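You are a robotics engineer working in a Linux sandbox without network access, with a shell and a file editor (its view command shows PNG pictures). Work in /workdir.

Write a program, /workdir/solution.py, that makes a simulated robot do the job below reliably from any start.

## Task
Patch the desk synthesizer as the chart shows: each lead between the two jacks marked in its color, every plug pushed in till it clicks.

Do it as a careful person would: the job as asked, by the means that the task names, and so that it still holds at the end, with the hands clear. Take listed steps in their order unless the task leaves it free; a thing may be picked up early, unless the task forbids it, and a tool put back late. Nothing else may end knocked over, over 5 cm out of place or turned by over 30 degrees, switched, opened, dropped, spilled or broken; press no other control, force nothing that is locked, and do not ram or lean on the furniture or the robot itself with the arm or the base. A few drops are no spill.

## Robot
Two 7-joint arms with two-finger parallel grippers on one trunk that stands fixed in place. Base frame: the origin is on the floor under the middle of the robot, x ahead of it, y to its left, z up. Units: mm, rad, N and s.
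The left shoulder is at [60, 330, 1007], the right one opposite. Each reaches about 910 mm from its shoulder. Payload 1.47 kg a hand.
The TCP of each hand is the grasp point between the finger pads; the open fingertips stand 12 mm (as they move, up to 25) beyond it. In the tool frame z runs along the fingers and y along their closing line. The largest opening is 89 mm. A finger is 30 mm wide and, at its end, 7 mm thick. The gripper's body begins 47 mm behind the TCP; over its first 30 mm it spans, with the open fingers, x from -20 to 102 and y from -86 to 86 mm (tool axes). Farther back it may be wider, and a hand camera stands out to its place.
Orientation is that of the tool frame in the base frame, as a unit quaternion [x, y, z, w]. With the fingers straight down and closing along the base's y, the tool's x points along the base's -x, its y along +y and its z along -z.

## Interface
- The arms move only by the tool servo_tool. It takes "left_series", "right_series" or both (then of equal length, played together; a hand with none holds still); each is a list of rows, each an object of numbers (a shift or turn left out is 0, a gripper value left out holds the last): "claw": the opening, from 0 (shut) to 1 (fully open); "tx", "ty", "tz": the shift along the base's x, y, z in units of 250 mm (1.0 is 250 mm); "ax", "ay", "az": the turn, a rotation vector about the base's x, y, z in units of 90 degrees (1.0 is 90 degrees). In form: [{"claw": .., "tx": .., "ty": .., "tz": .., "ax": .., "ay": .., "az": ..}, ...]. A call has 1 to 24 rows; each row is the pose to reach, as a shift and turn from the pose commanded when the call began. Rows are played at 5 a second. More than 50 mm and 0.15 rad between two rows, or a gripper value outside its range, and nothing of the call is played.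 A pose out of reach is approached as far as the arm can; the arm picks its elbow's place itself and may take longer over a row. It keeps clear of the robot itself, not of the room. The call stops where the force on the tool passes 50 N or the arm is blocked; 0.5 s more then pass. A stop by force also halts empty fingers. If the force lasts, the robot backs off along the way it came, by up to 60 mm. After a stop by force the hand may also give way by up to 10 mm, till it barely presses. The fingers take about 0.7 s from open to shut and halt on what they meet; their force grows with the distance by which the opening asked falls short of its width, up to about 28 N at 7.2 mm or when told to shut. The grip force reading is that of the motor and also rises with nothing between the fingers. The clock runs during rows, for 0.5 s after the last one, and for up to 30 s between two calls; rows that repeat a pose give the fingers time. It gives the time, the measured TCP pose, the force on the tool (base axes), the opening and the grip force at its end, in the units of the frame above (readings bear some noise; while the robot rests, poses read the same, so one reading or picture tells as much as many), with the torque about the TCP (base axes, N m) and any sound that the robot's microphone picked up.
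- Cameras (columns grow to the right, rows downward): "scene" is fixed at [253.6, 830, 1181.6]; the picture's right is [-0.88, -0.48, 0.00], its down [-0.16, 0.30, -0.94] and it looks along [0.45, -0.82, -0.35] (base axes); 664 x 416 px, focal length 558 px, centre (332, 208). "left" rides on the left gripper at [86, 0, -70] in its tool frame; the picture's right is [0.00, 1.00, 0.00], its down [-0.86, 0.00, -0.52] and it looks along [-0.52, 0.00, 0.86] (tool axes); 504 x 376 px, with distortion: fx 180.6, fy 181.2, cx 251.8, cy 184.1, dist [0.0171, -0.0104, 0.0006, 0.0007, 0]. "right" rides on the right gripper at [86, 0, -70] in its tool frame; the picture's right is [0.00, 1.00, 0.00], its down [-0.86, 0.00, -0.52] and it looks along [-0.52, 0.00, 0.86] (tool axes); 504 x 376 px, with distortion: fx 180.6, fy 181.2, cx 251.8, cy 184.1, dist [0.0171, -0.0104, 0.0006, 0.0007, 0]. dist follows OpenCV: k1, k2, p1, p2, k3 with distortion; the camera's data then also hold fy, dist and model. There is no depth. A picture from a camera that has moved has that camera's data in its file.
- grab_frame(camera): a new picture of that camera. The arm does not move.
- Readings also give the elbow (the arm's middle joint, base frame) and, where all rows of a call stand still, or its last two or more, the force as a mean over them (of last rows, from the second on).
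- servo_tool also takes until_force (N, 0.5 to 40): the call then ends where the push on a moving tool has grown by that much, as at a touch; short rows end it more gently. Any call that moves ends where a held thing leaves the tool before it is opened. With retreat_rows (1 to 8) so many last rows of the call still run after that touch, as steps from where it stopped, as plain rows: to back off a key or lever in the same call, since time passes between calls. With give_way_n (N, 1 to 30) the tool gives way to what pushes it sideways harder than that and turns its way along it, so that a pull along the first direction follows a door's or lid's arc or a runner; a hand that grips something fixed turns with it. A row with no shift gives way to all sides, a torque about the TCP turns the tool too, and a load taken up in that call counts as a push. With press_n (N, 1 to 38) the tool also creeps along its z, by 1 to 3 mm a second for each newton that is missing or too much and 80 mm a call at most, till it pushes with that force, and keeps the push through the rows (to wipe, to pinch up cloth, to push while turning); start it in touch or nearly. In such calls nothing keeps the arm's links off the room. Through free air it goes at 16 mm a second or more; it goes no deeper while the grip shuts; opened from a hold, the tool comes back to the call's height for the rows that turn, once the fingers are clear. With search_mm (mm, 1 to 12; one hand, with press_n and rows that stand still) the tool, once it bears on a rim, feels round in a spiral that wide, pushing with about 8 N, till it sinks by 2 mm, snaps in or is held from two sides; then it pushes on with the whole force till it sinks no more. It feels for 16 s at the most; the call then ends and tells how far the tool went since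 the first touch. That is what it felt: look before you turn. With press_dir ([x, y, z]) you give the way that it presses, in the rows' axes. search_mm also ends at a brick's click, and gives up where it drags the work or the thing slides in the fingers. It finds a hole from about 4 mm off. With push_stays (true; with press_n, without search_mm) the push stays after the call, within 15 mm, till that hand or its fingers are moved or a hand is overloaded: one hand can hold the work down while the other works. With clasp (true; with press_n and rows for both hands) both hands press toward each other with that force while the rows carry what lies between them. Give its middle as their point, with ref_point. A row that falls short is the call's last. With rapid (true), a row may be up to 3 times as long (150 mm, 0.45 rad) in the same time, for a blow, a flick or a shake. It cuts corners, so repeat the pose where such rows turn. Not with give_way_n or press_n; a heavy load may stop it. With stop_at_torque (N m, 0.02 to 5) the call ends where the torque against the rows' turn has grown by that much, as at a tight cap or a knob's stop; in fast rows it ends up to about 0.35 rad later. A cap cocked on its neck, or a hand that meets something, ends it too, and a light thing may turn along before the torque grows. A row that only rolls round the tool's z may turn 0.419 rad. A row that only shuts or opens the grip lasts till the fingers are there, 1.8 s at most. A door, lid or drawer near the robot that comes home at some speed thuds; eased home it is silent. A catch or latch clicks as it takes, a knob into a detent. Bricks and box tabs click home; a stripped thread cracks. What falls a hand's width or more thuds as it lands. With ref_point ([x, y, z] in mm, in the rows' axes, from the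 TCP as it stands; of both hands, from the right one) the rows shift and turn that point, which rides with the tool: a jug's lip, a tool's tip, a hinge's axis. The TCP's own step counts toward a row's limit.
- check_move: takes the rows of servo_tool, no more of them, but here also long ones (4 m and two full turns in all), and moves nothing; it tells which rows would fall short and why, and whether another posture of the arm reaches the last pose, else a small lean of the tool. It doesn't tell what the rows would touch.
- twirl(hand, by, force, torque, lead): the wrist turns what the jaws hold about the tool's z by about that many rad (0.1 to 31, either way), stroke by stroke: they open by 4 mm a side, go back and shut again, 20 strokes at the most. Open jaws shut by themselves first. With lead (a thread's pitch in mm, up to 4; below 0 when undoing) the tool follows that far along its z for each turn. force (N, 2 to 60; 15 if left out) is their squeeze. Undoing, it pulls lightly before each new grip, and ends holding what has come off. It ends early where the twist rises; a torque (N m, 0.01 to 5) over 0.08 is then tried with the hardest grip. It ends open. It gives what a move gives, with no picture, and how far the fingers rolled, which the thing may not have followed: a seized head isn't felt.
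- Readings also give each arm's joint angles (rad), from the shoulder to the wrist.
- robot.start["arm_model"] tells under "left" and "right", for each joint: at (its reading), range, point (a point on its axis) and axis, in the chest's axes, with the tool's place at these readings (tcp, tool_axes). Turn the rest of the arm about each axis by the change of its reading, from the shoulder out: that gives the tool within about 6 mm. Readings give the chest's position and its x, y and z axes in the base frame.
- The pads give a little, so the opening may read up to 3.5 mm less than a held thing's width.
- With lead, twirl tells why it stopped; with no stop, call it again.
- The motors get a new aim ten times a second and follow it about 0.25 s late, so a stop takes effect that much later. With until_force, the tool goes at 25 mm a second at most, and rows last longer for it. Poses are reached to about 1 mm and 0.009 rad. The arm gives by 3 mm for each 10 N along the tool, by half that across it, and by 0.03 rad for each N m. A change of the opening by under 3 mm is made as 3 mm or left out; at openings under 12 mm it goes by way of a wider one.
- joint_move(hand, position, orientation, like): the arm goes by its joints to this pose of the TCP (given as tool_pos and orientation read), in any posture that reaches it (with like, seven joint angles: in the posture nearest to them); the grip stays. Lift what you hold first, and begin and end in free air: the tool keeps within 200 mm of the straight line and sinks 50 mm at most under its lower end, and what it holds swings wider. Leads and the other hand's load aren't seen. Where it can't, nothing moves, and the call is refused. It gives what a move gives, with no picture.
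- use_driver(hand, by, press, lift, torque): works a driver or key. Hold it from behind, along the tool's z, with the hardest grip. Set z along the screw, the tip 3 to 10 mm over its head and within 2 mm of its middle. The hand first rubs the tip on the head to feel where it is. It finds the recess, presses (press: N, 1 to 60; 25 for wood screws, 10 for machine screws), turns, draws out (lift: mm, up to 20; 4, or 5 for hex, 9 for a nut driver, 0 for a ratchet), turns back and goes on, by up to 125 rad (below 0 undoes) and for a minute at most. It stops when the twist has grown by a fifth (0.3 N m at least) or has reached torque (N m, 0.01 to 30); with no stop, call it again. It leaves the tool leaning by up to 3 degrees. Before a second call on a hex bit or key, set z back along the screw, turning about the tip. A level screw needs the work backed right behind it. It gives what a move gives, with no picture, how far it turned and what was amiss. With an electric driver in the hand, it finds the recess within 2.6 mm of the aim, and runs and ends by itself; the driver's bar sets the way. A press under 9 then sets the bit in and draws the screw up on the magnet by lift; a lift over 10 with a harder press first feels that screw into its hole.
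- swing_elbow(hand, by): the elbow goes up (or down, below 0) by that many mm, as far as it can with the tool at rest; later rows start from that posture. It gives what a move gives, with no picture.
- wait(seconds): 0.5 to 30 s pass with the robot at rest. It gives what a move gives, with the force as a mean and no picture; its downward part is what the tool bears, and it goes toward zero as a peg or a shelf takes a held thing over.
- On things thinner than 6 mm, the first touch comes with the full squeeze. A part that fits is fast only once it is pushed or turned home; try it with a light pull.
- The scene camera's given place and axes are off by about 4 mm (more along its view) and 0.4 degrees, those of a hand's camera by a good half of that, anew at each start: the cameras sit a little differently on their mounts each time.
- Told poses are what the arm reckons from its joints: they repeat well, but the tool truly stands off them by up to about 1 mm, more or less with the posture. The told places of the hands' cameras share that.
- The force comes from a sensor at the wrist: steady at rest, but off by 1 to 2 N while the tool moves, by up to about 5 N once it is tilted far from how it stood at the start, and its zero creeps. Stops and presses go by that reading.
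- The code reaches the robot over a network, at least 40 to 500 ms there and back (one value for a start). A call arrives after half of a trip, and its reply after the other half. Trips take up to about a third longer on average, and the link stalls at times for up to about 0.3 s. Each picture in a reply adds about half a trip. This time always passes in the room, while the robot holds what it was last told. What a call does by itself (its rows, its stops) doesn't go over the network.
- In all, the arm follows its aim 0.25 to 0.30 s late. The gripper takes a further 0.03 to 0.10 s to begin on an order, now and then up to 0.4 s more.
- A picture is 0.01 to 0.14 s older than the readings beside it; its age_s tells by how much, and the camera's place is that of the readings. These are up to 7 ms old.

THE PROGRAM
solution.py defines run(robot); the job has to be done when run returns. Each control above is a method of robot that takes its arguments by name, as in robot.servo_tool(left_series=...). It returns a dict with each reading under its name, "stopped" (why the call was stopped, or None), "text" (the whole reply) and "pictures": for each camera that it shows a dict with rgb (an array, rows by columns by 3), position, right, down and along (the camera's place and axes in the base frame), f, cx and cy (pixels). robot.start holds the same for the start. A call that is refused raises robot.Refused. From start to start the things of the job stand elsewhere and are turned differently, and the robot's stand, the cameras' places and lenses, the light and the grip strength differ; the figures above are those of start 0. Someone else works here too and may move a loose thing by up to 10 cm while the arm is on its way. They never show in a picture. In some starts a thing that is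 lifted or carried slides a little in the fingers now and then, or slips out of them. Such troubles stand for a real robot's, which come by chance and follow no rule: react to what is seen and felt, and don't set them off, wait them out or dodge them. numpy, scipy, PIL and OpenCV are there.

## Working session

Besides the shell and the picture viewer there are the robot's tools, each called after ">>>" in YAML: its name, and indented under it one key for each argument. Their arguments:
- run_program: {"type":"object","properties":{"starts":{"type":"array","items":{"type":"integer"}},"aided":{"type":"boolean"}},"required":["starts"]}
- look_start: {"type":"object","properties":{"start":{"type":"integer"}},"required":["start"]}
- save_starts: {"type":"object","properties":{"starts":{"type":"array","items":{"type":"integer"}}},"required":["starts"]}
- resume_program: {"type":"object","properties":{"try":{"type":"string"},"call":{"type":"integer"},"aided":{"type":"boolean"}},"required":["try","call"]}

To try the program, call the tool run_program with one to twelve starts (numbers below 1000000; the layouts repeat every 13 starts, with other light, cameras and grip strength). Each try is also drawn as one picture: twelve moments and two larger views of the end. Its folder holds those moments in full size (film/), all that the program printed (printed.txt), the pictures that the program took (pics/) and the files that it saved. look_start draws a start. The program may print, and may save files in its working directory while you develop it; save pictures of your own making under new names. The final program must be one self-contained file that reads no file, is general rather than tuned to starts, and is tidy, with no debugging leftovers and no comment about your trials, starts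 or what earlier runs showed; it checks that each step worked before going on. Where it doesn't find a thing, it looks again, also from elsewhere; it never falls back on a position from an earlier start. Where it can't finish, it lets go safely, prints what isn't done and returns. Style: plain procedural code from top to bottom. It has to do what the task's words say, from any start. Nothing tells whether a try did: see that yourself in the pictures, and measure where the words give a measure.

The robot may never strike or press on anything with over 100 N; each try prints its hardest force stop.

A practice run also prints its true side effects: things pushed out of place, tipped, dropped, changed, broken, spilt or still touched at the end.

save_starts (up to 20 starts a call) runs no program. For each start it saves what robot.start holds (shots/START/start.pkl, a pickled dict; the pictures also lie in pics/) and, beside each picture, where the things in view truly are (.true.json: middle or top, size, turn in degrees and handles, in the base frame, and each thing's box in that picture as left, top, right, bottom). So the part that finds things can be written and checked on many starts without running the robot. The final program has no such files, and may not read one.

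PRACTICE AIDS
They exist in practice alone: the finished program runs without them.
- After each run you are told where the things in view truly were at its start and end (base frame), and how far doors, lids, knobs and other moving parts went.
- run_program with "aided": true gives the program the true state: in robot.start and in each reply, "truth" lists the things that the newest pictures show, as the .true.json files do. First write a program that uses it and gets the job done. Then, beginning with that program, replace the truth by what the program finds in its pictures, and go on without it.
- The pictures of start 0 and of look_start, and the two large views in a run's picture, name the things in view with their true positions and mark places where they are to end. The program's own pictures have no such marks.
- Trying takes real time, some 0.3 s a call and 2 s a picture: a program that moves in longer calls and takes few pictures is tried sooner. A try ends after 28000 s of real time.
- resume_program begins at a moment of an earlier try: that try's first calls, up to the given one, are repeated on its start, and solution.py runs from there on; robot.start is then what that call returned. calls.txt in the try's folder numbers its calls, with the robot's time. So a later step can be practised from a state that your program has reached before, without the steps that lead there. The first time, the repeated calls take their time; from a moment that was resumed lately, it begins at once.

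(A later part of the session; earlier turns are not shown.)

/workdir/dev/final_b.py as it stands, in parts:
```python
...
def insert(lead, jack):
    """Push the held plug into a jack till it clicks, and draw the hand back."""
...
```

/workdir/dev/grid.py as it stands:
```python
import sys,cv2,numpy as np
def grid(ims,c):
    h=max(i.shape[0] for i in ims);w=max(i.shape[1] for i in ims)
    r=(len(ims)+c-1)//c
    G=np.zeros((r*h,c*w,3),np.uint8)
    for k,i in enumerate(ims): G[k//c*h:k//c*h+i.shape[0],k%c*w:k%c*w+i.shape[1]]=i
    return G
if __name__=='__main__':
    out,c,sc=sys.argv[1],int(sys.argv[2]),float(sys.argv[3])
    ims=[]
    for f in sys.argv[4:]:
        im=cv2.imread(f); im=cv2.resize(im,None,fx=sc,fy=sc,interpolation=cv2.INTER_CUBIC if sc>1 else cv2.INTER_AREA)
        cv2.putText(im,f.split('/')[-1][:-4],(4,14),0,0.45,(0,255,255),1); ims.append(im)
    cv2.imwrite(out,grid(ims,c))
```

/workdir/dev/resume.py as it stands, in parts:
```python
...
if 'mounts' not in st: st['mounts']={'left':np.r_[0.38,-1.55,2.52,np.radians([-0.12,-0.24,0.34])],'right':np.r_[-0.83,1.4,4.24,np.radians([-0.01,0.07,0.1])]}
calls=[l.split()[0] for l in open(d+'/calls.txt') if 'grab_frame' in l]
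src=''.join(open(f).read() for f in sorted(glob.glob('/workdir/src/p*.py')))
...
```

>>> run_program:
  starts: [200,201,202,203,204,205,206,207,208,209,210,212]
  aided: false

```text
start 200: the program ran to its end; ended at 1021 s after 665 calls; force stops 0; side effects: none; picture: runs/047_start200/film.png
truly, at the start (base frame, mm): red patch lead middle [584.0, 282.0, 746.0]; red plug middle [682.0, 273.0, 746.0], turned 93.0 degrees; red plug middle [671.0, 224.0, 746.0], turned 53.0 degrees; blue patch lead middle [719.0, -439.0, 743.0]; blue plug middle [819.0, -477.0, 746.0], turned -121.0 degrees; blue plug middle [798.0, -511.0, 746.0], turned -121.0 degrees; green patch lead middle [656.0, 216.0, 743.0]; green plug middle [760.0, 188.0, 746.0], turned -116.0 degrees; green plug middle [740.0, 153.0, 746.0], turned -114.0 degrees; yellow patch lead middle [564.0, -351.0, 743.0]; yellow plug middle [667.0, -322.0, 746.0], turned -85.0 degrees; yellow plug middle [670.0, -362.0, 746.0], turned -85.0 degrees; orange patch lead middle [590.0, 264.0, 746.0]; orange plug middle [663.0, 339.0, 746.0], turned -58.0 degrees; orange plug middle [695.0, 301.0, 746.0], turned -63.0 degrees; purple patch lead middle [666.0, -378.0, 744.0]
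truly, at the end (base frame, mm): red patch lead middle [724.0, -52.0, 883.0]; red plug middle [709.0, 60.0, 808.0], turned -117.0 degrees; red plug middle [718.0, -164.0, 808.0], turned -105.0 degrees; blue patch lead middle [770.0, -6.0, 874.0]; blue plug middle [698.0, -7.0, 808.0], turned 126.0 degrees; blue plug middle [750.0, 37.0, 808.0], turned 104.0 degrees; green patch lead middle [765.0, -59.0, 859.0]; green plug middle [693.0, -40.0, 808.0], turned -128.0 degrees; green plug middle [728.0, -97.0, 808.0], turned -130.0 degrees; yellow patch lead middle [711.0, -212.0, 903.0]; yellow plug middle [672.0, -174.0, 808.0], turned -62.0 degrees; yellow plug middle [707.0, -232.0, 808.0], turned -71.0 degrees; orange patch lead middle [709.0, -150.0, 893.0]; orange plug middle [688.0, -74.0, 808.0], turned -122.0 degrees; orange plug middle [667.0, -208.0, 808.0], turned -23.0 degrees; purple patch lead middle [723.0, -136.0, 890.0]
All leads are patched as the chart shows.

start 201: the program ran to its end; ended at 1082 s after 642 calls; force stops 0; side effects: none; picture: runs/047_start201/film.png
truly, at the start (base frame, mm): red patch lead middle [686.0, 297.0, 743.0]; red plug middle [783.0, 345.0, 746.0], turned -74.0 degrees; red plug middle [792.0, 305.0, 746.0], turned -74.0 degrees; blue patch lead middle [697.0, -376.0, 743.0]; blue plug middle [801.0, -404.0, 746.0], turned -119.0 degrees; blue plug middle [782.0, -439.0, 746.0], turned -119.0 degrees; green patch lead middle [646.0, 203.0, 751.0]; green plug middle [743.0, 243.0, 746.0], turned 114.0 degrees; green plug middle [746.0, 219.0, 746.0], turned 96.0 degrees; yellow patch lead middle [711.0, -255.0, 743.0]; yellow plug middle [818.0, -250.0, 746.0], turned -98.0 degrees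; yellow plug middle [812.0, -290.0, 746.0], turned -98.0 degrees; orange patch lead middle [624.0, 441.0, 743.0]; orange plug middle [727.0, 410.0, 746.0], turned -118.0 degrees; orange plug middle [708.0, 375.0, 746.0], turned -118.0 degrees; purple patch lead middle [571.0, -285.0, 743.0]
truly, at the end (base frame, mm): red patch lead middle [711.0, 47.0, 881.0]; red plug middle [685.0, 159.0, 808.0], turned -121.0 degrees; red plug middle [685.0, -66.0, 808.0], turned -121.0 degrees; blue patch lead middle [746.0, 94.0, 874.0]; blue plug middle [672.0, 93.0, 808.0], turned 119.0 degrees; blue plug middle [725.0, 134.0, 808.0], turned 112.0 degrees; green patch lead middle [730.0, 30.0, 867.0]; green plug middle [665.0, 59.0, 808.0], turned -125.0 degrees; green plug middle [699.0, 1.0, 808.0], turned -112.0 degrees; yellow patch lead middle [675.0, -121.0, 900.0]; yellow plug middle [672.0, -133.0, 808.0], turned 114.0 degrees; yellow plug middle [639.0, -74.0, 808.0], turned 116.0 degrees; orange patch lead middle [675.0, -48.0, 894.0]; orange plug middle [659.0, 26.0, 808.0], turned -129.0 degrees; orange plug middle [633.0, -107.0, 808.0], turned -123.0 degrees; purple patch lead middle [693.0, -45.0, 884.0]
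All leads are patched as the chart shows.

start 202: the program ran to its end; ended at 967 s after 564 calls; force stops 0; side effects: none; picture: runs/047_start202/film.png
truly, at the start (base frame, mm): red patch lead middle [744.0, 294.0, 744.0]; red plug middle [826.0, 362.0, 746.0], turned -61.0 degrees; red plug middle [844.0, 328.0, 746.0], turned -62.0 degrees; blue patch lead middle [587.0, -467.0, 743.0]; blue plug middle [687.0, -428.0, 746.0], turned -79.0 degrees; blue plug middle [694.0, -468.0, 746.0], turned -79.0 degrees; green patch lead middle [744.0, 263.0, 745.0]; green plug middle [849.0, 247.0, 746.0], turned -109.0 degrees; green plug middle [835.0, 208.0, 746.0], turned -112.0 degrees; yellow patch lead middle [619.0, -238.0, 743.0]; yellow plug middle [725.0, -234.0, 746.0], turned -98.0 degrees; yellow plug middle [720.0, -273.0, 746.0], turned -98.0 degrees; orange patch lead middle [639.0, 320.0, 743.0]; orange plug middle [709.0, 401.0, 746.0], turned -52.0 degrees; orange plug middle [734.0, 369.0, 746.0], turned -52.0 degrees; purple patch lead middle [661.0, -329.0, 743.0]
truly, at the end (base frame, mm): red patch lead middle [613.0, 73.0, 847.0]; red plug middle [582.0, 89.0, 746.0], turned 48.0 degrees; red plug middle [637.0, 156.0, 808.0], turned 74.0 degrees; blue patch lead middle [709.0, 99.0, 875.0]; blue plug middle [682.0, 140.0, 809.0], turned -73.0 degrees; blue plug middle [639.0, 88.0, 808.0], turned -62.0 degrees; green patch lead middle [711.0, 55.0, 868.0]; green plug middle [641.0, 54.0, 808.0], turned -105.0 degrees; green plug middle [686.0, 4.0, 808.0], turned -117.0 degrees; yellow patch lead middle [619.0, -238.0, 743.0]; orange patch lead middle [638.0, 321.0, 743.0]; orange plug middle [709.0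, 401.0, 746.0], turned -52.0 degrees; orange plug middle [734.0, 369.0, 746.0], turned -54.0 degrees; purple patch lead middle [661.0, -329.0, 743.0]; purple plug middle [767.0, -310.0, 746.0], turned -91.0 degrees; envelope knob middle [734.0, 6.0, 806.0], turned to 0.0 degrees (shut 0.0, open 270.0)
truly, parts that move: envelope knob turns from 0 (shut) to 270 (open) degrees: 0 at the start, 0 to 0 on the way, 0 at the end
red lead: no hanging plug is to be seen
red lead: no hanging plug is to be seen
red lead: no hanging plug is to be seen
red lead: no hanging plug is to be seen
red lead: no hanging plug is to be seen
red lead: no hanging plug is to be seen
red lead: no hanging plug is to be seen
red lead: a hand could not get to its place
red lead: a hand could not get to its place
red lead: a hand could not get to its place
red lead: a hand could not get to its place
red lead: a hand could not get to its place
Stopped: a hand could not get to its place.
Not done: red lead (0 of 2 plugs in), orange lead (0 of 2 plugs in), yellow lead (0 of 2 plugs in), purple lead (0 of 2 plugs in)

start 203: the program ran to its end; ended at 1565 s after 1031 calls; force stops 0; side effects: none; picture: runs/047_start203/film.png
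truly, at the start (base frame, mm): red patch lead middle [768.0, 152.0, 743.0]; red plug middle [827.0, 146.0, 746.0], turned -56.0 degrees; red plug middle [849.0, 112.0, 746.0], turned -56.0 degrees; blue patch lead middle [737.0, -472.0, 744.0]; blue plug middle [840.0, -512.0, 746.0], turned -123.0 degrees; blue plug middle [804.0, -553.0, 746.0], turned -125.0 degrees; green patch lead middle [630.0, 118.0, 743.0]; green plug middle [721.0, 174.0, 746.0], turned -69.0 degrees; green plug middle [735.0, 137.0, 746.0], turned -69.0 degrees; yellow patch lead middle [644.0, -336.0, 743.0]; yellow plug middle [746.0, -369.0, 746.0], turned -97.0 degrees; orange patch lead middle [756.0, 347.0, 743.0]; orange plug middle [855.0, 306.0, 746.0], turned -124.0 degrees; orange plug middle [833.0, 272.0, 746.0], turned -124.0 degrees; purple patch lead middle [706.0, -440.0, 743.0]; purple plug middle [811.0, -421.0, 746.0], turned -91.0 degrees
truly, at the end (base frame, mm): red patch lead middle [670.0, -50.0, 875.0]; red plug middle [642.0, 57.0, 808.0], turned -137.0 degrees; red plug middle [654.0, -168.0, 808.0], turned -113.0 degrees; blue patch lead middle [704.0, -9.0, 880.0]; blue plug middle [632.0, -10.0, 808.0], turned 100.0 degrees; blue plug middle [683.0, 34.0, 808.0], turned 112.0 degrees; green patch lead middle [676.0, -70.0, 874.0]; green plug middle [627.0, -44.0, 808.0], turned -108.0 degrees; green plug middle [664.0, -100.0, 808.0], turned -87.0 degrees; yellow patch lead middle [652.0, -217.0, 902.0]; yellow plug middle [645.0, -235.0, 808.0], turned 112.0 degrees; yellow plug middle [608.0, -178.0, 809.0], turned 113.0 degrees; orange patch lead middle [631.0, -146.0, 901.0]; orange plug middle [623.0, -77.0, 808.0], turned -113.0 degrees; orange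 plug middle [604.0, -212.0, 808.0], turned 176.0 degrees; purple patch lead middle [658.0, -147.0, 886.0]
green lead: it has to be laid out and taken again
red lead: it has to be laid out and taken again
red lead: it has to be laid out and taken again
red lead: it has to be laid out and taken again
red lead: no hanging plug is to be seen
red lead: no hanging plug is to be seen
red lead: no hanging plug is to be seen
red lead: no hanging plug is to be seen
red lead: no hanging plug is to be seen
All leads are patched as the chart shows.

start 204: the program ran to its end; ended at 964 s after 626 calls; force stops 0; side effects: none; picture: runs/047_start204/film.png
truly, at the start (base frame, mm): red patch lead middle [534.0, 291.0, 743.0]; red plug middle [640.0, 287.0, 746.0], turned -103.0 degrees; red plug middle [631.0, 248.0, 746.0], turned -103.0 degrees; blue patch lead middle [734.0, -426.0, 743.0]; blue plug middle [818.0, -359.0, 746.0], turned -65.0 degrees; blue plug middle [835.0, -395.0, 746.0], turned -65.0 degrees; green patch lead middle [586.0, 145.0, 743.0]; green plug middle [677.0, 200.0, 746.0], turned -70.0 degrees; green plug middle [691.0, 162.0, 746.0], turned -70.0 degrees; yellow patch lead middle [644.0, -301.0, 743.0]; yellow plug middle [750.0, -282.0, 746.0], turned -91.0 degrees; yellow plug middle [749.0, -322.0, 746.0], turned -91.0 degrees; orange patch lead middle [757.0, 229.0, 743.0]; orange plug middle [860.0, 256.0, 746.0], turned -85.0 degrees; orange plug middle [864.0, 216.0, 746.0], turned -85.0 degrees; purple patch lead middle [586.0, -377.0, 743.0]
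truly, at the end (base frame, mm): red patch lead middle [700.0, -15.0, 876.0]; red plug middle [649.0, 92.0, 808.0], turned -122.0 degrees; red plug middle [692.0, -129.0, 808.0], turned -111.0 degrees; blue patch lead middle [720.0, 33.0, 878.0]; blue plug middle [648.0, 24.0, 808.0], turned 120.0 degrees; blue plug middle [692.0, 75.0, 808.0], turned 115.0 degrees; green patch lead middle [720.0, -20.0, 868.0]; green plug middle [648.0, -10.0, 808.0], turned -120.0 degrees; green plug middle [692.0, -61.0, 808.0], turned -105.0 degrees; yellow patch lead middle [701.0, -177.0, 899.0]; yellow plug middle [692.0, -197.0, 808.0], turned 118.0 degrees; yellow plug middle [648.0, -146.0, 808.0], turned 111.0 degrees; orange patch lead middle [681.0, -115.0, 896.0]; orange plug middle [648.0, -180.0, 808.0], turned 64.0 degrees; orange plug middle [648.0, -44.0, 808.0], turned 61.0 degrees; purple patch lead middle [689.0, -105.0, 892.0]
All leads are patched as the chart shows.

start 205: the program ran to its end; ended at 1101 s after 624 calls; force stops 0; side effects: none; picture: runs/047_start205/film.png
truly, at the start (base frame, mm): red patch lead middle [718.0, 298.0, 743.0]; red plug middle [813.0, 286.0, 746.0], turned -90.0 degrees; red plug middle [813.0, 246.0, 746.0], turned -90.0 degrees; blue patch lead middle [759.0, -418.0, 743.0]; blue plug middle [864.0, -396.0, 746.0], turned -89.0 degrees; blue plug middle [864.0, -436.0, 746.0], turned -89.0 degrees; green patch lead middle [604.0, 225.0, 743.0]; green plug middle [695.0, 281.0, 746.0], turned -69.0 degrees; green plug middle [709.0, 243.0, 746.0], turned -69.0 degrees; yellow patch lead middle [514.0, -236.0, 743.0]; yellow plug middle [621.0, -228.0, 746.0], turned -96.0 degrees;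 yellow plug middle [616.0, -268.0, 746.0], turned -96.0 degrees; orange patch lead middle [631.0, 425.0, 743.0]; orange plug middle [732.0, 460.0, 746.0], turned -82.0 degrees; orange plug middle [738.0, 421.0, 746.0], turned -82.0 degrees; purple patch lead middle [610.0, -336.0, 743.0]
truly, at the end (base frame, mm): red patch lead middle [667.0, 54.0, 875.0]; red plug middle [618.0, 159.0, 808.0], turned -132.0 degrees; red plug middle [656.0, -63.0, 808.0], turned -122.0 degrees; blue patch lead middle [689.0, 97.0, 877.0]; blue plug middle [616.0, 91.0, 808.0], turned 121.0 degrees; blue plug middle [661.0, 141.0, 808.0], turned 111.0 degrees; green patch lead middle [683.0, 62.0, 859.0]; green plug middle [658.0, 5.0, 808.0], turned 73.0 degrees; green plug middle [615.0, 57.0, 808.0], turned 59.0 degrees; yellow patch lead middle [658.0, -117.0, 900.0]; yellow plug middle [654.0, -131.0, 808.0], turned 119.0 degrees; yellow plug middle [612.0, -79.0, 808.0], turned 116.0 degrees; orange patch lead middle [646.0, -52.0, 895.0]; orange plug middle [611.0, -113.0, 808.0], turned 65.0 degrees; orange plug middle [614.0, 23.0, 808.0], turned 57.0 degrees; purple patch lead middle [657.0, -38.0, 888.0]
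All leads are patched as the chart shows.

start 206: the program ran to its end; ended at 1023 s after 676 calls; force stops 0; side effects: none; picture: runs/047_start206/film.png
truly, at the start (base frame, mm): red patch lead middle [705.0, 251.0, 743.0]; red plug middle [811.0, 263.0, 746.0], turned -95.0 degrees; red plug middle [808.0, 223.0, 746.0], turned -95.0 degrees; blue patch lead middle [767.0, -477.0, 747.0]; blue plug middle [873.0, -489.0, 746.0], turned -109.0 degrees; blue plug middle [860.0, -527.0, 746.0], turned -109.0 degrees; green patch lead middle [650.0, 121.0, 743.0]; green plug middle [744.0, 171.0, 746.0], turned -73.0 degrees; green plug middle [755.0, 132.0, 746.0], turned -73.0 degrees; yellow patch lead middle [707.0, -413.0, 743.0]; yellow plug middle [792.0, -350.0, 746.0], turned -62.0 degrees; yellow plug middle [811.0, -385.0, 746.0], turned -62.0 degrees; orange patch lead middle [506.0, 299.0, 742.0]; orange plug middle [609.0, 328.0, 746.0], turned -85.0 degrees; orange plug middle [613.0, 288.0, 746.0], turned -85.0 degrees; purple patch lead middle [633.0, -496.0, 743.0]
truly, at the end (base frame, mm): red patch lead middle [712.0, -19.0, 854.0]; red plug middle [739.0, 112.0, 762.0], turned -130.0 degrees; red plug middle [680.0, -152.0, 808.0], turned -124.0 degrees; blue patch lead middle [741.0, 7.0, 865.0]; blue plug middle [717.0, 49.0, 808.0], turned -71.0 degrees; blue plug middle [664.0, 6.0, 808.0], turned -86.0 degrees; green patch lead middle [727.0, -51.0, 876.0]; green plug middle [692.0, -85.0, 808.0], turned 54.0 degrees; green plug middle [658.0, -27.0, 808.0], turned 46.0 degrees; yellow patch lead middle [686.0, -187.0, 896.0]; yellow plug middle [634.0, -161.0, 808.0], turned -64.0 degrees; yellow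 plug middle [668.0, -219.0, 808.0], turned -85.0 degrees; orange patch lead middle [670.0, -134.0, 894.0]; orange plug middle [652.0, -61.0, 808.0], turned -133.0 degrees; orange plug middle [628.0, -194.0, 808.0], turned -101.0 degrees; purple patch lead middle [679.0, -137.0, 891.0]
purple lead: the jack does not show at its place
Not done: red lead (1 of 2 plugs in)

start 207: the program ran to its end; ended at 1217 s after 641 calls; force stops 0; side effects: none; picture: runs/047_start207/film.png
truly, at the start (base frame, mm): red patch lead middle [547.0, 206.0, 743.0]; red plug middle [651.0, 224.0, 746.0], turned -91.0 degrees; red plug middle [651.0, 184.0, 746.0], turned -91.0 degrees; blue patch lead middle [598.0, -449.0, 743.0]; blue plug middle [699.0, -484.0, 746.0], turned -120.0 degrees; blue plug middle [679.0, -519.0, 746.0], turned -120.0 degrees; green patch lead middle [690.0, 141.0, 743.0]; green plug middle [787.0, 185.0, 746.0], turned -77.0 degrees; green plug middle [796.0, 146.0, 746.0], turned -77.0 degrees; yellow patch lead middle [633.0, -338.0, 743.0]; yellow plug middle [740.0, -329.0, 746.0], turned -96.0 degrees; yellow plug middle [736.0, -369.0, 746.0], turned -96.0 degrees; orange patch lead middle [508.0, 355.0, 742.0]; orange plug middle [615.0, 345.0, 746.0], turned -106.0 degrees; orange plug middle [604.0, 307.0, 746.0], turned -106.0 degrees; purple patch lead middle [689.0, -512.0, 747.0]
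truly, at the end (base frame, mm): red patch lead middle [717.0, -46.0, 884.0]; red plug middle [711.0, -159.0, 808.0], turned 68.0 degrees; red plug middle [671.0, 62.0, 808.0], turned 55.0 degrees; blue patch lead middle [740.0, 2.0, 874.0]; blue plug middle [715.0, 45.0, 808.0], turned -73.0 degrees; blue plug middle [670.0, -6.0, 808.0], turned -64.0 degrees; green patch lead middle [744.0, -52.0, 868.0]; green plug middle [712.0, -91.0, 808.0], turned 75.0 degrees; green plug middle [669.0, -39.0, 808.0], turned 49.0 degrees; yellow patch lead middle [722.0, -204.0, 898.0]; yellow plug middle [710.0, -227.0, 808.0], turned 113.0 degrees; yellow plug middle [667.0, -175.0, 808.0], turned 114.0 degrees; orange patch lead middle [698.0, -145.0, 896.0]; orange plug middle [666.0, -209.0, 808.0], turned 61.0 degrees; orange plug middle [668.0, -73.0, 808.0], turned 53.0 degrees; purple patch lead middle [697.0, -147.0, 889.0]
All leads are patched as the chart shows.

start 208: the program ran to its end; ended at 1011 s after 618 calls; force stops 0; side effects: none; picture: runs/047_start208/film.png
truly, at the start (base frame, mm): red patch lead middle [697.0, 275.0, 743.0]; red plug middle [804.0, 279.0, 746.0], turned -99.0 degrees; red plug middle [798.0, 239.0, 746.0], turned -99.0 degrees; blue patch lead middle [739.0, -392.0, 743.0]; blue plug middle [816.0, -314.0, 746.0], turned -70.0 degrees; blue plug middle [829.0, -352.0, 746.0], turned -70.0 degrees; green patch lead middle [617.0, 174.0, 743.0]; green plug middle [713.0, 221.0, 746.0], turned -75.0 degrees; green plug middle [723.0, 182.0, 746.0], turned -75.0 degrees; yellow patch lead middle [617.0, -297.0, 743.0]; yellow plug middle [723.0, -279.0, 746.0], turned -91.0 degrees; yellow plug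 middle [722.0, -319.0, 746.0], turned -91.0 degrees; orange patch lead middle [613.0, 339.0, 743.0]; orange plug middle [705.0, 393.0, 746.0], turned -70.0 degrees; orange plug middle [719.0, 356.0, 746.0], turned -70.0 degrees; purple patch lead middle [570.0, -378.0, 743.0]
truly, at the end (base frame, mm): red patch lead middle [715.0, -6.0, 879.0]; red plug middle [686.0, 109.0, 808.0], turned -130.0 degrees; red plug middle [691.0, -116.0, 809.0], turned -122.0 degrees; blue patch lead middle [740.0, 30.0, 871.0]; blue plug middle [726.0, 85.0, 808.0], turned -42.0 degrees; blue plug middle [674.0, 43.0, 808.0], turned -60.0 degrees; green patch lead middle [739.0, -11.0, 862.0]; green plug middle [668.0, 9.0, 808.0], turned -122.0 degrees; green plug middle [702.0, -49.0, 808.0], turned -126.0 degrees; yellow patch lead middle [695.0, -163.0, 898.0]; yellow plug middle [645.0, -125.0, 809.0], turned -59.0 degrees; yellow plug middle [679.0, -183.0, 808.0], turned -65.0 degrees; orange patch lead middle [680.0, -100.0, 894.0]; orange plug middle [662.0, -24.0, 808.0], turned -125.0 degrees; orange plug middle [639.0, -158.0, 808.0], turned -120.0 degrees; purple patch lead middle [691.0, -90.0, 894.0]
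All leads are patched as the chart shows.

start 209: the program ran to its end; ended at 980 s after 666 calls; force stops 0; side effects: none; picture: runs/047_start209/film.png
truly, at the start (base frame, mm): red patch lead middle [587.0, 303.0, 745.0]; red plug middle [670.0, 361.0, 746.0], turned 132.0 degrees; red plug middle [687.0, 333.0, 747.0], turned 103.0 degrees; blue patch lead middle [626.0, -397.0, 743.0]; blue plug middle [719.0, -345.0, 746.0], turned -71.0 degrees; blue plug middle [732.0, -383.0, 746.0], turned -71.0 degrees; green patch lead middle [738.0, 272.0, 743.0]; green plug middle [829.0, 327.0, 746.0], turned -70.0 degrees; green plug middle [843.0, 290.0, 746.0], turned -70.0 degrees; yellow patch lead middle [694.0, -238.0, 743.0]; yellow plug middle [796.0, -208.0, 746.0], turned -85.0 degrees; yellow plug middle [800.0, -248.0, 746.0], turned -85.0 degrees; orange patch lead middle [630.0, 439.0, 743.0]; orange plug middle [714.0, 509.0, 746.0], turned -59.0 degrees; orange plug middle [729.0, 471.0, 746.0], turned -59.0 degrees; purple patch lead middle [607.0, -308.0, 743.0]
truly, at the end (base frame, mm): red patch lead middle [716.0, 102.0, 874.0]; red plug middle [652.0, 200.0, 808.0], turned -114.0 degrees; red plug middle [720.0, -15.0, 808.0], turned -72.0 degrees; blue patch lead middle [734.0, 150.0, 871.0]; blue plug middle [659.0, 132.0, 808.0], turned 120.0 degrees; blue plug middle [697.0, 188.0, 808.0], turned 125.0 degrees; green patch lead middle [736.0, 103.0, 862.0]; green plug middle [712.0, 52.0, 808.0], turned 103.0 degrees; green plug middle [663.0, 98.0, 808.0], turned 61.0 degrees; yellow patch lead middle [716.0, -71.0, 900.0]; yellow plug middle [678.0, -37.0, 808.0], turned -45.0 degrees; yellow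 plug middle [727.0, -83.0, 808.0], turned -58.0 degrees; orange patch lead middle [708.0, 0.0, 893.0]; orange plug middle [667.0, 65.0, 808.0], turned -119.0 degrees; orange plug middle [681.0, -71.0, 808.0], turned -111.0 degrees; purple patch lead middle [730.0, 13.0, 867.0]
All leads are patched as the chart shows.

start 210: the program ran to its end; ended at 1016 s after 702 calls; force stops 0; side effects: none; picture: runs/047_start210/film.png
truly, at the start (base frame, mm): red patch lead middle [617.0, 180.0, 744.0]; red plug middle [705.0, 243.0, 746.0], turned -63.0 degrees; red plug middle [720.0, 201.0, 746.0], turned -67.0 degrees; blue patch lead middle [739.0, -426.0, 743.0]; blue plug middle [846.0, -427.0, 746.0], turned -101.0 degrees; blue plug middle [839.0, -466.0, 746.0], turned -101.0 degrees; green patch lead middle [659.0, 189.0, 744.0]; green plug middle [760.0, 148.0, 746.0], turned -121.0 degrees; green plug middle [736.0, 118.0, 746.0], turned -123.0 degrees; yellow patch lead middle [644.0, -345.0, 743.0]; yellow plug middle [753.0, -336.0, 746.0], turned -94.0 degrees; yellow plug middle [743.0, -375.0, 746.0], turned -95.0 degrees; orange patch lead middle [503.0, 379.0, 742.0]; orange plug middle [607.0, 355.0, 746.0], turned -114.0 degrees; orange plug middle [591.0, 318.0, 746.0], turned -114.0 degrees; purple patch lead middle [558.0, -412.0, 743.0]
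truly, at the end (base frame, mm): red patch lead middle [686.0, -66.0, 880.0]; red plug middle [640.0, 42.0, 808.0], turned -121.0 degrees; red plug middle [677.0, -180.0, 808.0], turned -116.0 degrees; blue patch lead middle [708.0, -23.0, 873.0]; blue plug middle [683.0, 24.0, 808.0], turned 1.0 degrees; blue plug middle [638.0, -26.0, 808.0], turned -74.0 degrees; green patch lead middle [711.0, -71.0, 868.0]; green plug middle [679.0, -112.0, 808.0], turned 67.0 degrees; green plug middle [637.0, -60.0, 808.0], turned 63.0 degrees; yellow patch lead middle [682.0, -229.0, 902.0]; yellow plug middle [675.0, -248.0, 808.0], turned 106.0 degrees; yellow plug middle [633.0, -196.0, 809.0], turned 108.0 degrees; orange patch lead middle [666.0, -167.0, 896.0]; orange plug middle [632.0, -230.0, 808.0], turned 74.0 degrees; orange plug middle [636.0, -94.0, 808.0], turned 47.0 degrees; purple patch lead middle [675.0, -153.0, 892.0]
truly, parts that move: wobble knob turns from 0 (shut) to 270 (open) degrees: 0 at the start, 0 to 0 on the way, 0 at the end; amplifier knob turns from 0 (shut) to 270 (open) degrees: 0 at the start, 0 to 0 on the way, 0 at the end; filter knob turns from 0 (shut) to 270 (open) degrees: 0 at the start, 0 to 0 on the way, 0 at the end; oscillator knob turns from 0 (shut) to 270 (open) degrees: 0 at the start, 0 to 0 on the way, 0 at the end; envelope knob turns from 0 (shut) to 270 (open) degrees: 0 at the start, 0 to 0 on the way, 0 at the end
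green lead: the fingers missed the cable
green lead: it has to be laid out and taken again
All leads are patched as the chart shows.

start 212: the program ran to its end; ended at 1010 s after 626 calls; force stops 0; side effects: none; picture: runs/047_start212/film.png
truly, at the start (base frame, mm): red patch lead middle [736.0, 255.0, 743.0]; red plug middle [839.0, 268.0, 746.0], turned -97.0 degrees; red plug middle [840.0, 227.0, 746.0], turned -93.0 degrees; blue patch lead middle [730.0, -423.0, 743.0]; blue plug middle [824.0, -370.0, 746.0], turned -96.0 degrees; blue plug middle [820.0, -410.0, 746.0], turned -96.0 degrees; green patch lead middle [651.0, 256.0, 744.0]; green plug middle [758.0, 241.0, 746.0], turned -104.0 degrees; green plug middle [747.0, 221.0, 746.0], turned -98.0 degrees; yellow patch lead middle [625.0, -318.0, 743.0]; yellow plug middle [724.0, -277.0, 746.0], turned -79.0 degrees; yellow plug middle [732.0, -317.0, 746.0], turned -79.0 degrees; orange patch lead middle [746.0, 333.0, 743.0]; orange plug middle [838.0, 387.0, 746.0], turned -71.0 degrees; orange plug middle [852.0, 349.0, 746.0], turned -71.0 degrees; purple patch lead middle [628.0, -383.0, 743.0]
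truly, at the end (base frame, mm): red patch lead middle [690.0, -4.0, 877.0]; red plug middle [678.0, -115.0, 808.0], turned 101.0 degrees; red plug middle [635.0, 106.0, 808.0], turned 44.0 degrees; blue patch lead middle [711.0, 51.0, 870.0]; blue plug middle [679.0, 89.0, 808.0], turned 20.0 degrees; blue plug middle [635.0, 38.0, 808.0], turned -30.0 degrees; green patch lead middle [705.0, -6.0, 871.0]; green plug middle [635.0, 4.0, 808.0], turned -123.0 degrees; green plug middle [678.0, -47.0, 808.0], turned -119.0 degrees; yellow patch lead middle [683.0, -162.0, 902.0]; yellow plug middle [634.0, -132.0, 808.0], turned -62.0 degrees; yellow plug middle [678.0, -183.0, 808.0], turned -56.0 degrees; orange patch lead middle [668.0, -101.0, 896.0]; orange plug middle [634.0, -166.0, 808.0], turned 67.0 degrees; orange plug middle [634.0, -30.0, 808.0], turned 59.0 degrees; purple patch lead middle [681.0, -97.0, 884.0]
All leads are patched as the chart shows.
```

```bash
cd /workdir && cmp solution.py dev/final_b.py && for s in 202 203 206; do ls runs/047_start$s/pics | wc -l; done; ls runs/047_start202/pics | head -8; cat runs/047_start202/pics/$(ls runs/047_start202/pics | grep json | sed -n 5p); cat dev/pick.py
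```

```text
308
486
262
000_left.json
000_left.png
000_right.json
000_right.png
000_scene.json
000_scene.png
005_left.json
005_left.png
{"position": [650.5, -350.6, 1056.6], "right": [0.0005, -1.0, -0.0007], "down": [-0.9979, -0.0005, -0.0648], "along": [0.0648, 0.0007, -0.9979], "f": 180.6, "cx": 251.8, "cy": 184.1, "fy": 181.2, "dist": [0.0171, -0.0104, 0.0006, 0.0007, 0], "model": "radial", "age_s": 0.122}# usage: pick.py cols scale run:start:n[,n..] ...   -> v/a.png
import sys,glob,pickle,cv2
sys.path.insert(0,'/workdir/dev')
from grid import grid
c=int(sys.argv[1]); sc=float(sys.argv[2]); ims=[]
for a in sys.argv[3:]:
    r,s,ns=a.split(':'); d=f'/workdir/runs/{int(r):03d}_start{s}'
    for t in ns.split(','):
        if t.isdigit(): fs=glob.glob(f'{d}/{int(t):03d}_*.pkl')
        elif '-' in t: x,y=map(int,t.split('-')); fs=[f for n in range(x,y+1) for f in glob.glob(f'{d}/{n:03d}_*.pkl')]
        else: fs=sorted(glob.glob(f'{d}/*{t}*.pkl'))
        for f in fs:
            im=pickle.load(open(f,'rb'))['rgb'][:345,:,::-1].copy(); im=cv2.resize(im,None,fx=sc,fy=sc,interpolation=cv2.INTER_CUBIC if sc>1 else cv2.INTER_AREA)
            cv2.putText(im,s+':'+f.split('/')[-1][:-4],(4,14),0,0.5,(0,255,255),1); ims.append(im)
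cv2.imwrite('/workdir/v/a.png',grid(ims,c))
```

View /workdir/runs/047_start202/film.png

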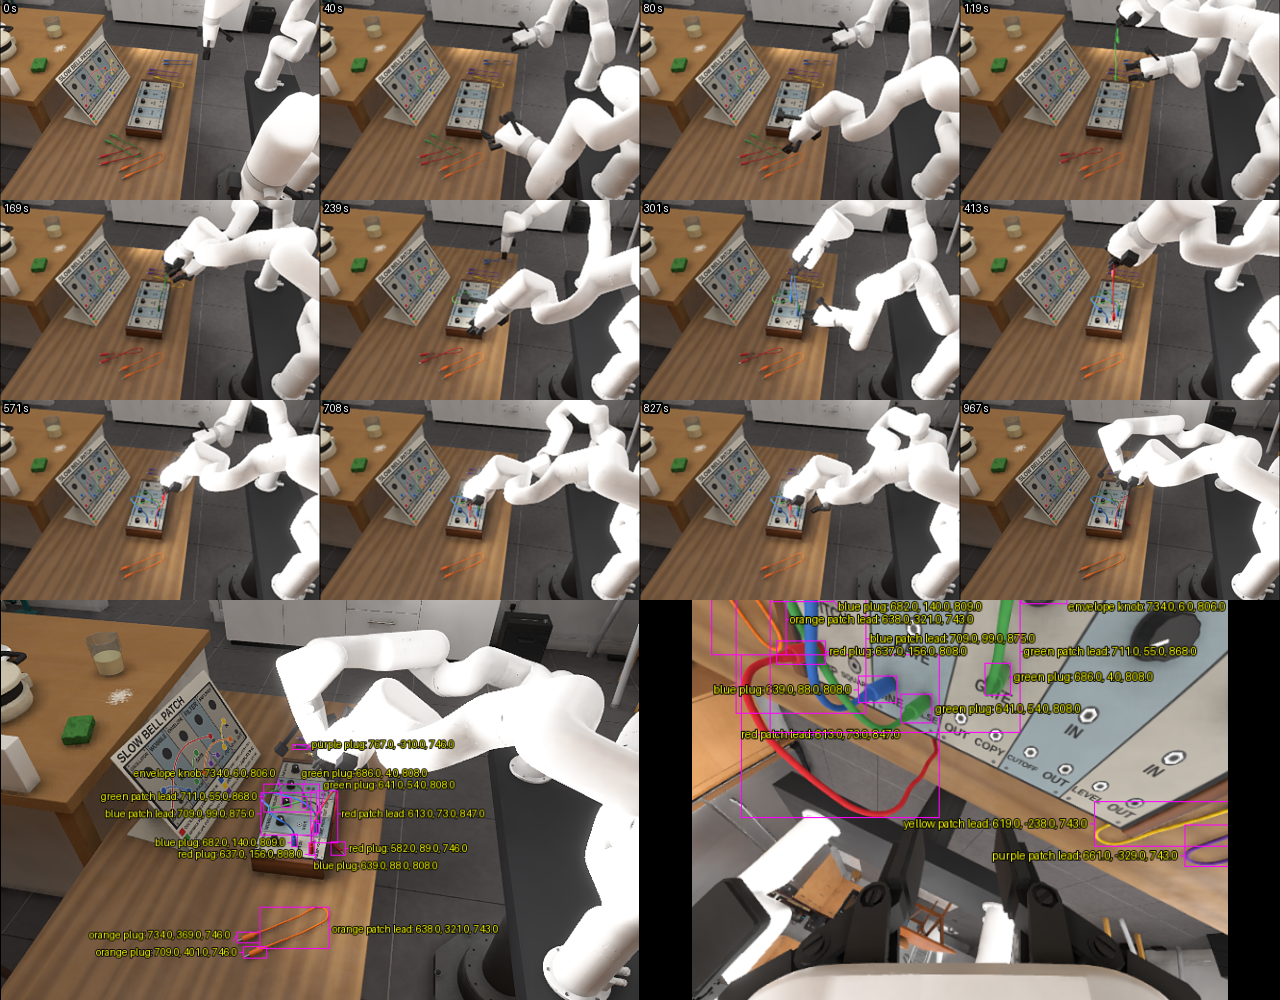

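View /workdir/runs/047_start206/film.png

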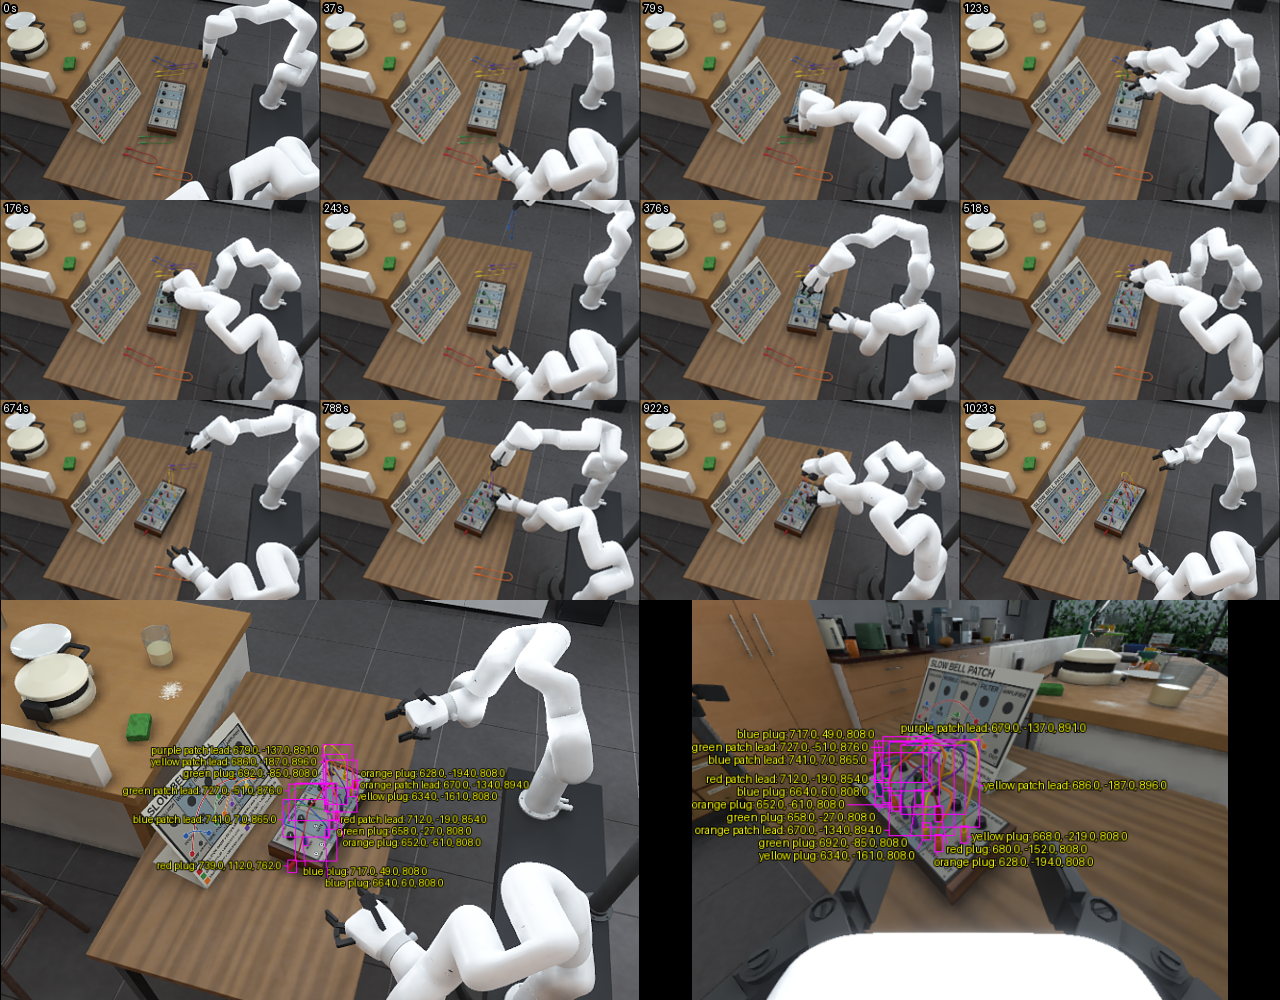

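```bash
cd /workdir && cat > dev/pp.py <<'EOF'
# usage: pp.py cols scale run start t0 t1 [step]  -> v/a.png  (program's own pictures between two times)
import sys,glob,cv2,json,os
sys.path.insert(0,'/workdir/dev')
from grid import grid
c=int(sys.argv[1]); sc=float(sys.argv[2]); d=f'/workdir/runs/{int(sys.argv[3]):03d}_start{sys.argv[4]}'
t0,t1=float(sys.argv[5]),float(sys.argv[6]); step=int(sys.argv[7]) if len(sys.argv)>7 else 1
T={int(l.split()[0]):float(l.split()[1]) for l in open(d+'/calls.txt')}
ims=[]
for f in sorted(glob.glob(d+'/pics/*.png'),key=lambda f:int(os.path.basename(f).split('_')[0])):
    n=int(os.path.basename(f).split('_')[0])
    t=T.get(n-1,T.get(n,0))
    if t0<=t<=t1:
        im=cv2.imread(f)[:345]; im=cv2.resize(im,None,fx=sc,fy=sc,interpolation=cv2.INTER_CUBIC if sc>1 else cv2.INTER_AREA)
        cv2.putText(im,f'{os.path.basename(f)[:-4]} {t:.0f}s',(4,14),0,0.5,(0,255,255),1); ims.append(im)
cv2.imwrite('/workdir/v/a.png',grid(ims[::step],c)); print(len(ims))
EOF
python dev/pp.py 5 0.7 47 206 520 680; awk '$2>560 && $2<676' runs/047_start206/calls.txt | awk '{printf "%s:%s:%s  ", $1,$2,substr($4,1,2)}'
```

```text
16
369:563.1:se  370:567.1:se  371:568.6:se  372:568.7:gr  373:571.2:se  374:571.3:gr  375:573.4:se  376:573.5:gr  377:576.5:se  378:576.6:gr  379:578.5:se  380:578.7:gr  381:580.8:se  382:582.5:se  383:583.5:se  384:587.3:se  385:589.1:se  386:589.2:gr  387:591.0:se  388:592.1:se  389:593.1:se  390:594.2:wa  391:596.1:se  392:597.1:se  393:598.2:se  394:599.2:se  395:600.3:se  396:601.3:se  397:602.4:se  398:603.4:se  399:604.3:se  400:605.1:se  401:606.0:se  402:606.8:se  403:607.9:se  404:609.5:se  405:611.1:se  406:613.2:se  407:614.7:se  408:614.9:gr  409:617.2:se  410:617.3:gr  411:619.4:se  412:619.6:gr  413:622.5:se  414:622.6:gr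  415:624.6:se  416:624.7:gr  417:626.6:se  418:628.2:se  419:629.3:se  420:631.3:se  421:632.8:se  422:632.9:gr  423:634.7:se  424:635.8:se  425:636.8:se  426:637.9:wa  427:639.9:se  428:641.0:se  429:642.0:se  430:643.1:se  431:644.1:se  432:645.2:se  433:646.2:se  434:647.1:se  435:647.9:se  436:649.0:se  437:650.6:se  438:652.8:se  439:654.8:se  440:656.3:se  441:657.3:se  442:662.7:se  443:663.7:se  444:668.0:se  445:669.4:se  446:674.0:jo  
```

View /workdir/v/a.png

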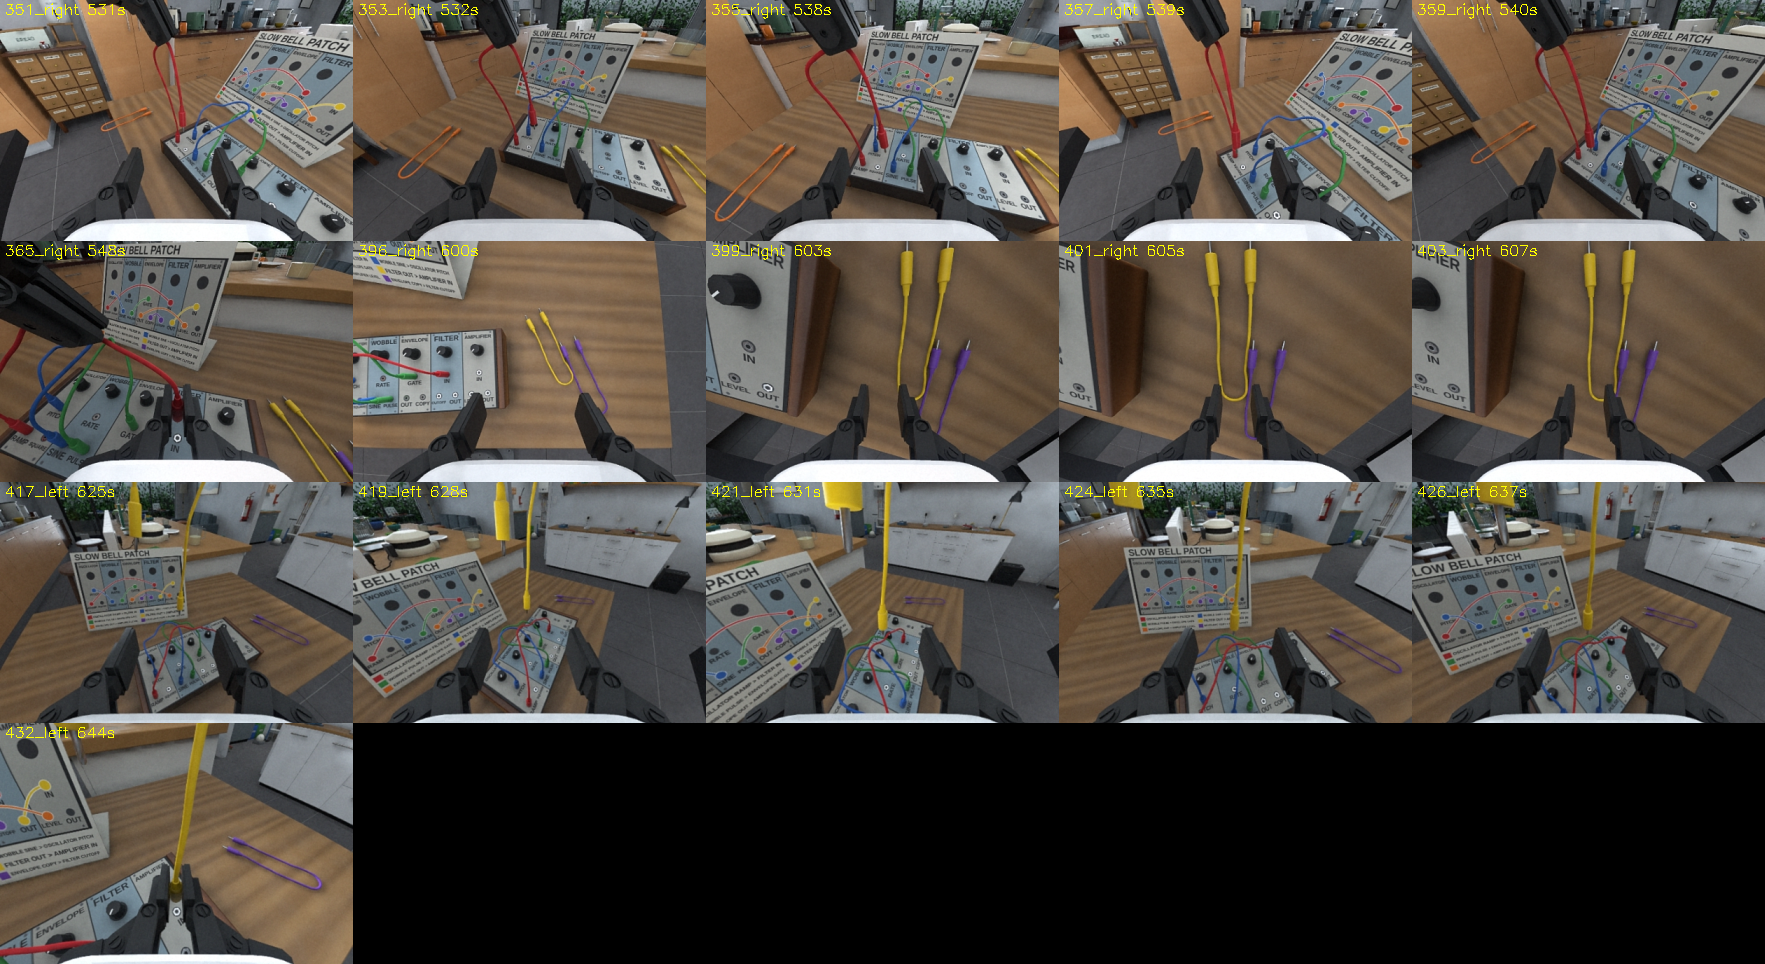

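```bash
cd /workdir && cat > dev/pp.py <<'EOF'
# usage: pp.py cols scale run start t0 t1 [step]  -> v/a.png  (program's own pictures between two times)
import sys,glob,cv2,json,os
sys.path.insert(0,'/workdir/dev')
from grid import grid
def pictures(d):
    T=[(int(l.split()[0]),float(l.split()[1])) for l in open(d+'/calls.txt') if 'grab' in l]
    fs=[f for f in sorted(glob.glob(d+'/pics/*.png'),key=lambda f:int(os.path.basename(f).split('_')[0])) if not os.path.basename(f).startswith('000')]
    assert len(T)==len(fs),(len(T),len(fs))
    return [(n,t,f) for (n,t),f in zip(T,fs)]
if __name__=='__main__':
    c=int(sys.argv[1]); sc=float(sys.argv[2]); d=f'/workdir/runs/{int(sys.argv[3]):03d}_start{sys.argv[4]}'
    t0,t1=float(sys.argv[5]),float(sys.argv[6]); step=int(sys.argv[7]) if len(sys.argv)>7 else 1
    ims=[]
    for n,t,f in pictures(d):
        if t0<=t<=t1:
            im=cv2.imread(f)[:345]; im=cv2.resize(im,None,fx=sc,fy=sc,interpolation=cv2.INTER_CUBIC if sc>1 else cv2.INTER_AREA)
            cv2.putText(im,f'call {n} {os.path.basename(f)[4:-4]} {t:.0f}s',(4,14),0,0.5,(0,255,255),1); ims.append(im)
    cv2.imwrite('/workdir/v/a.png',grid(ims[::step],c)); print(len(ims))
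EOF
python dev/pp.py 4 0.9 47 206 585 730
```

```text
16
```

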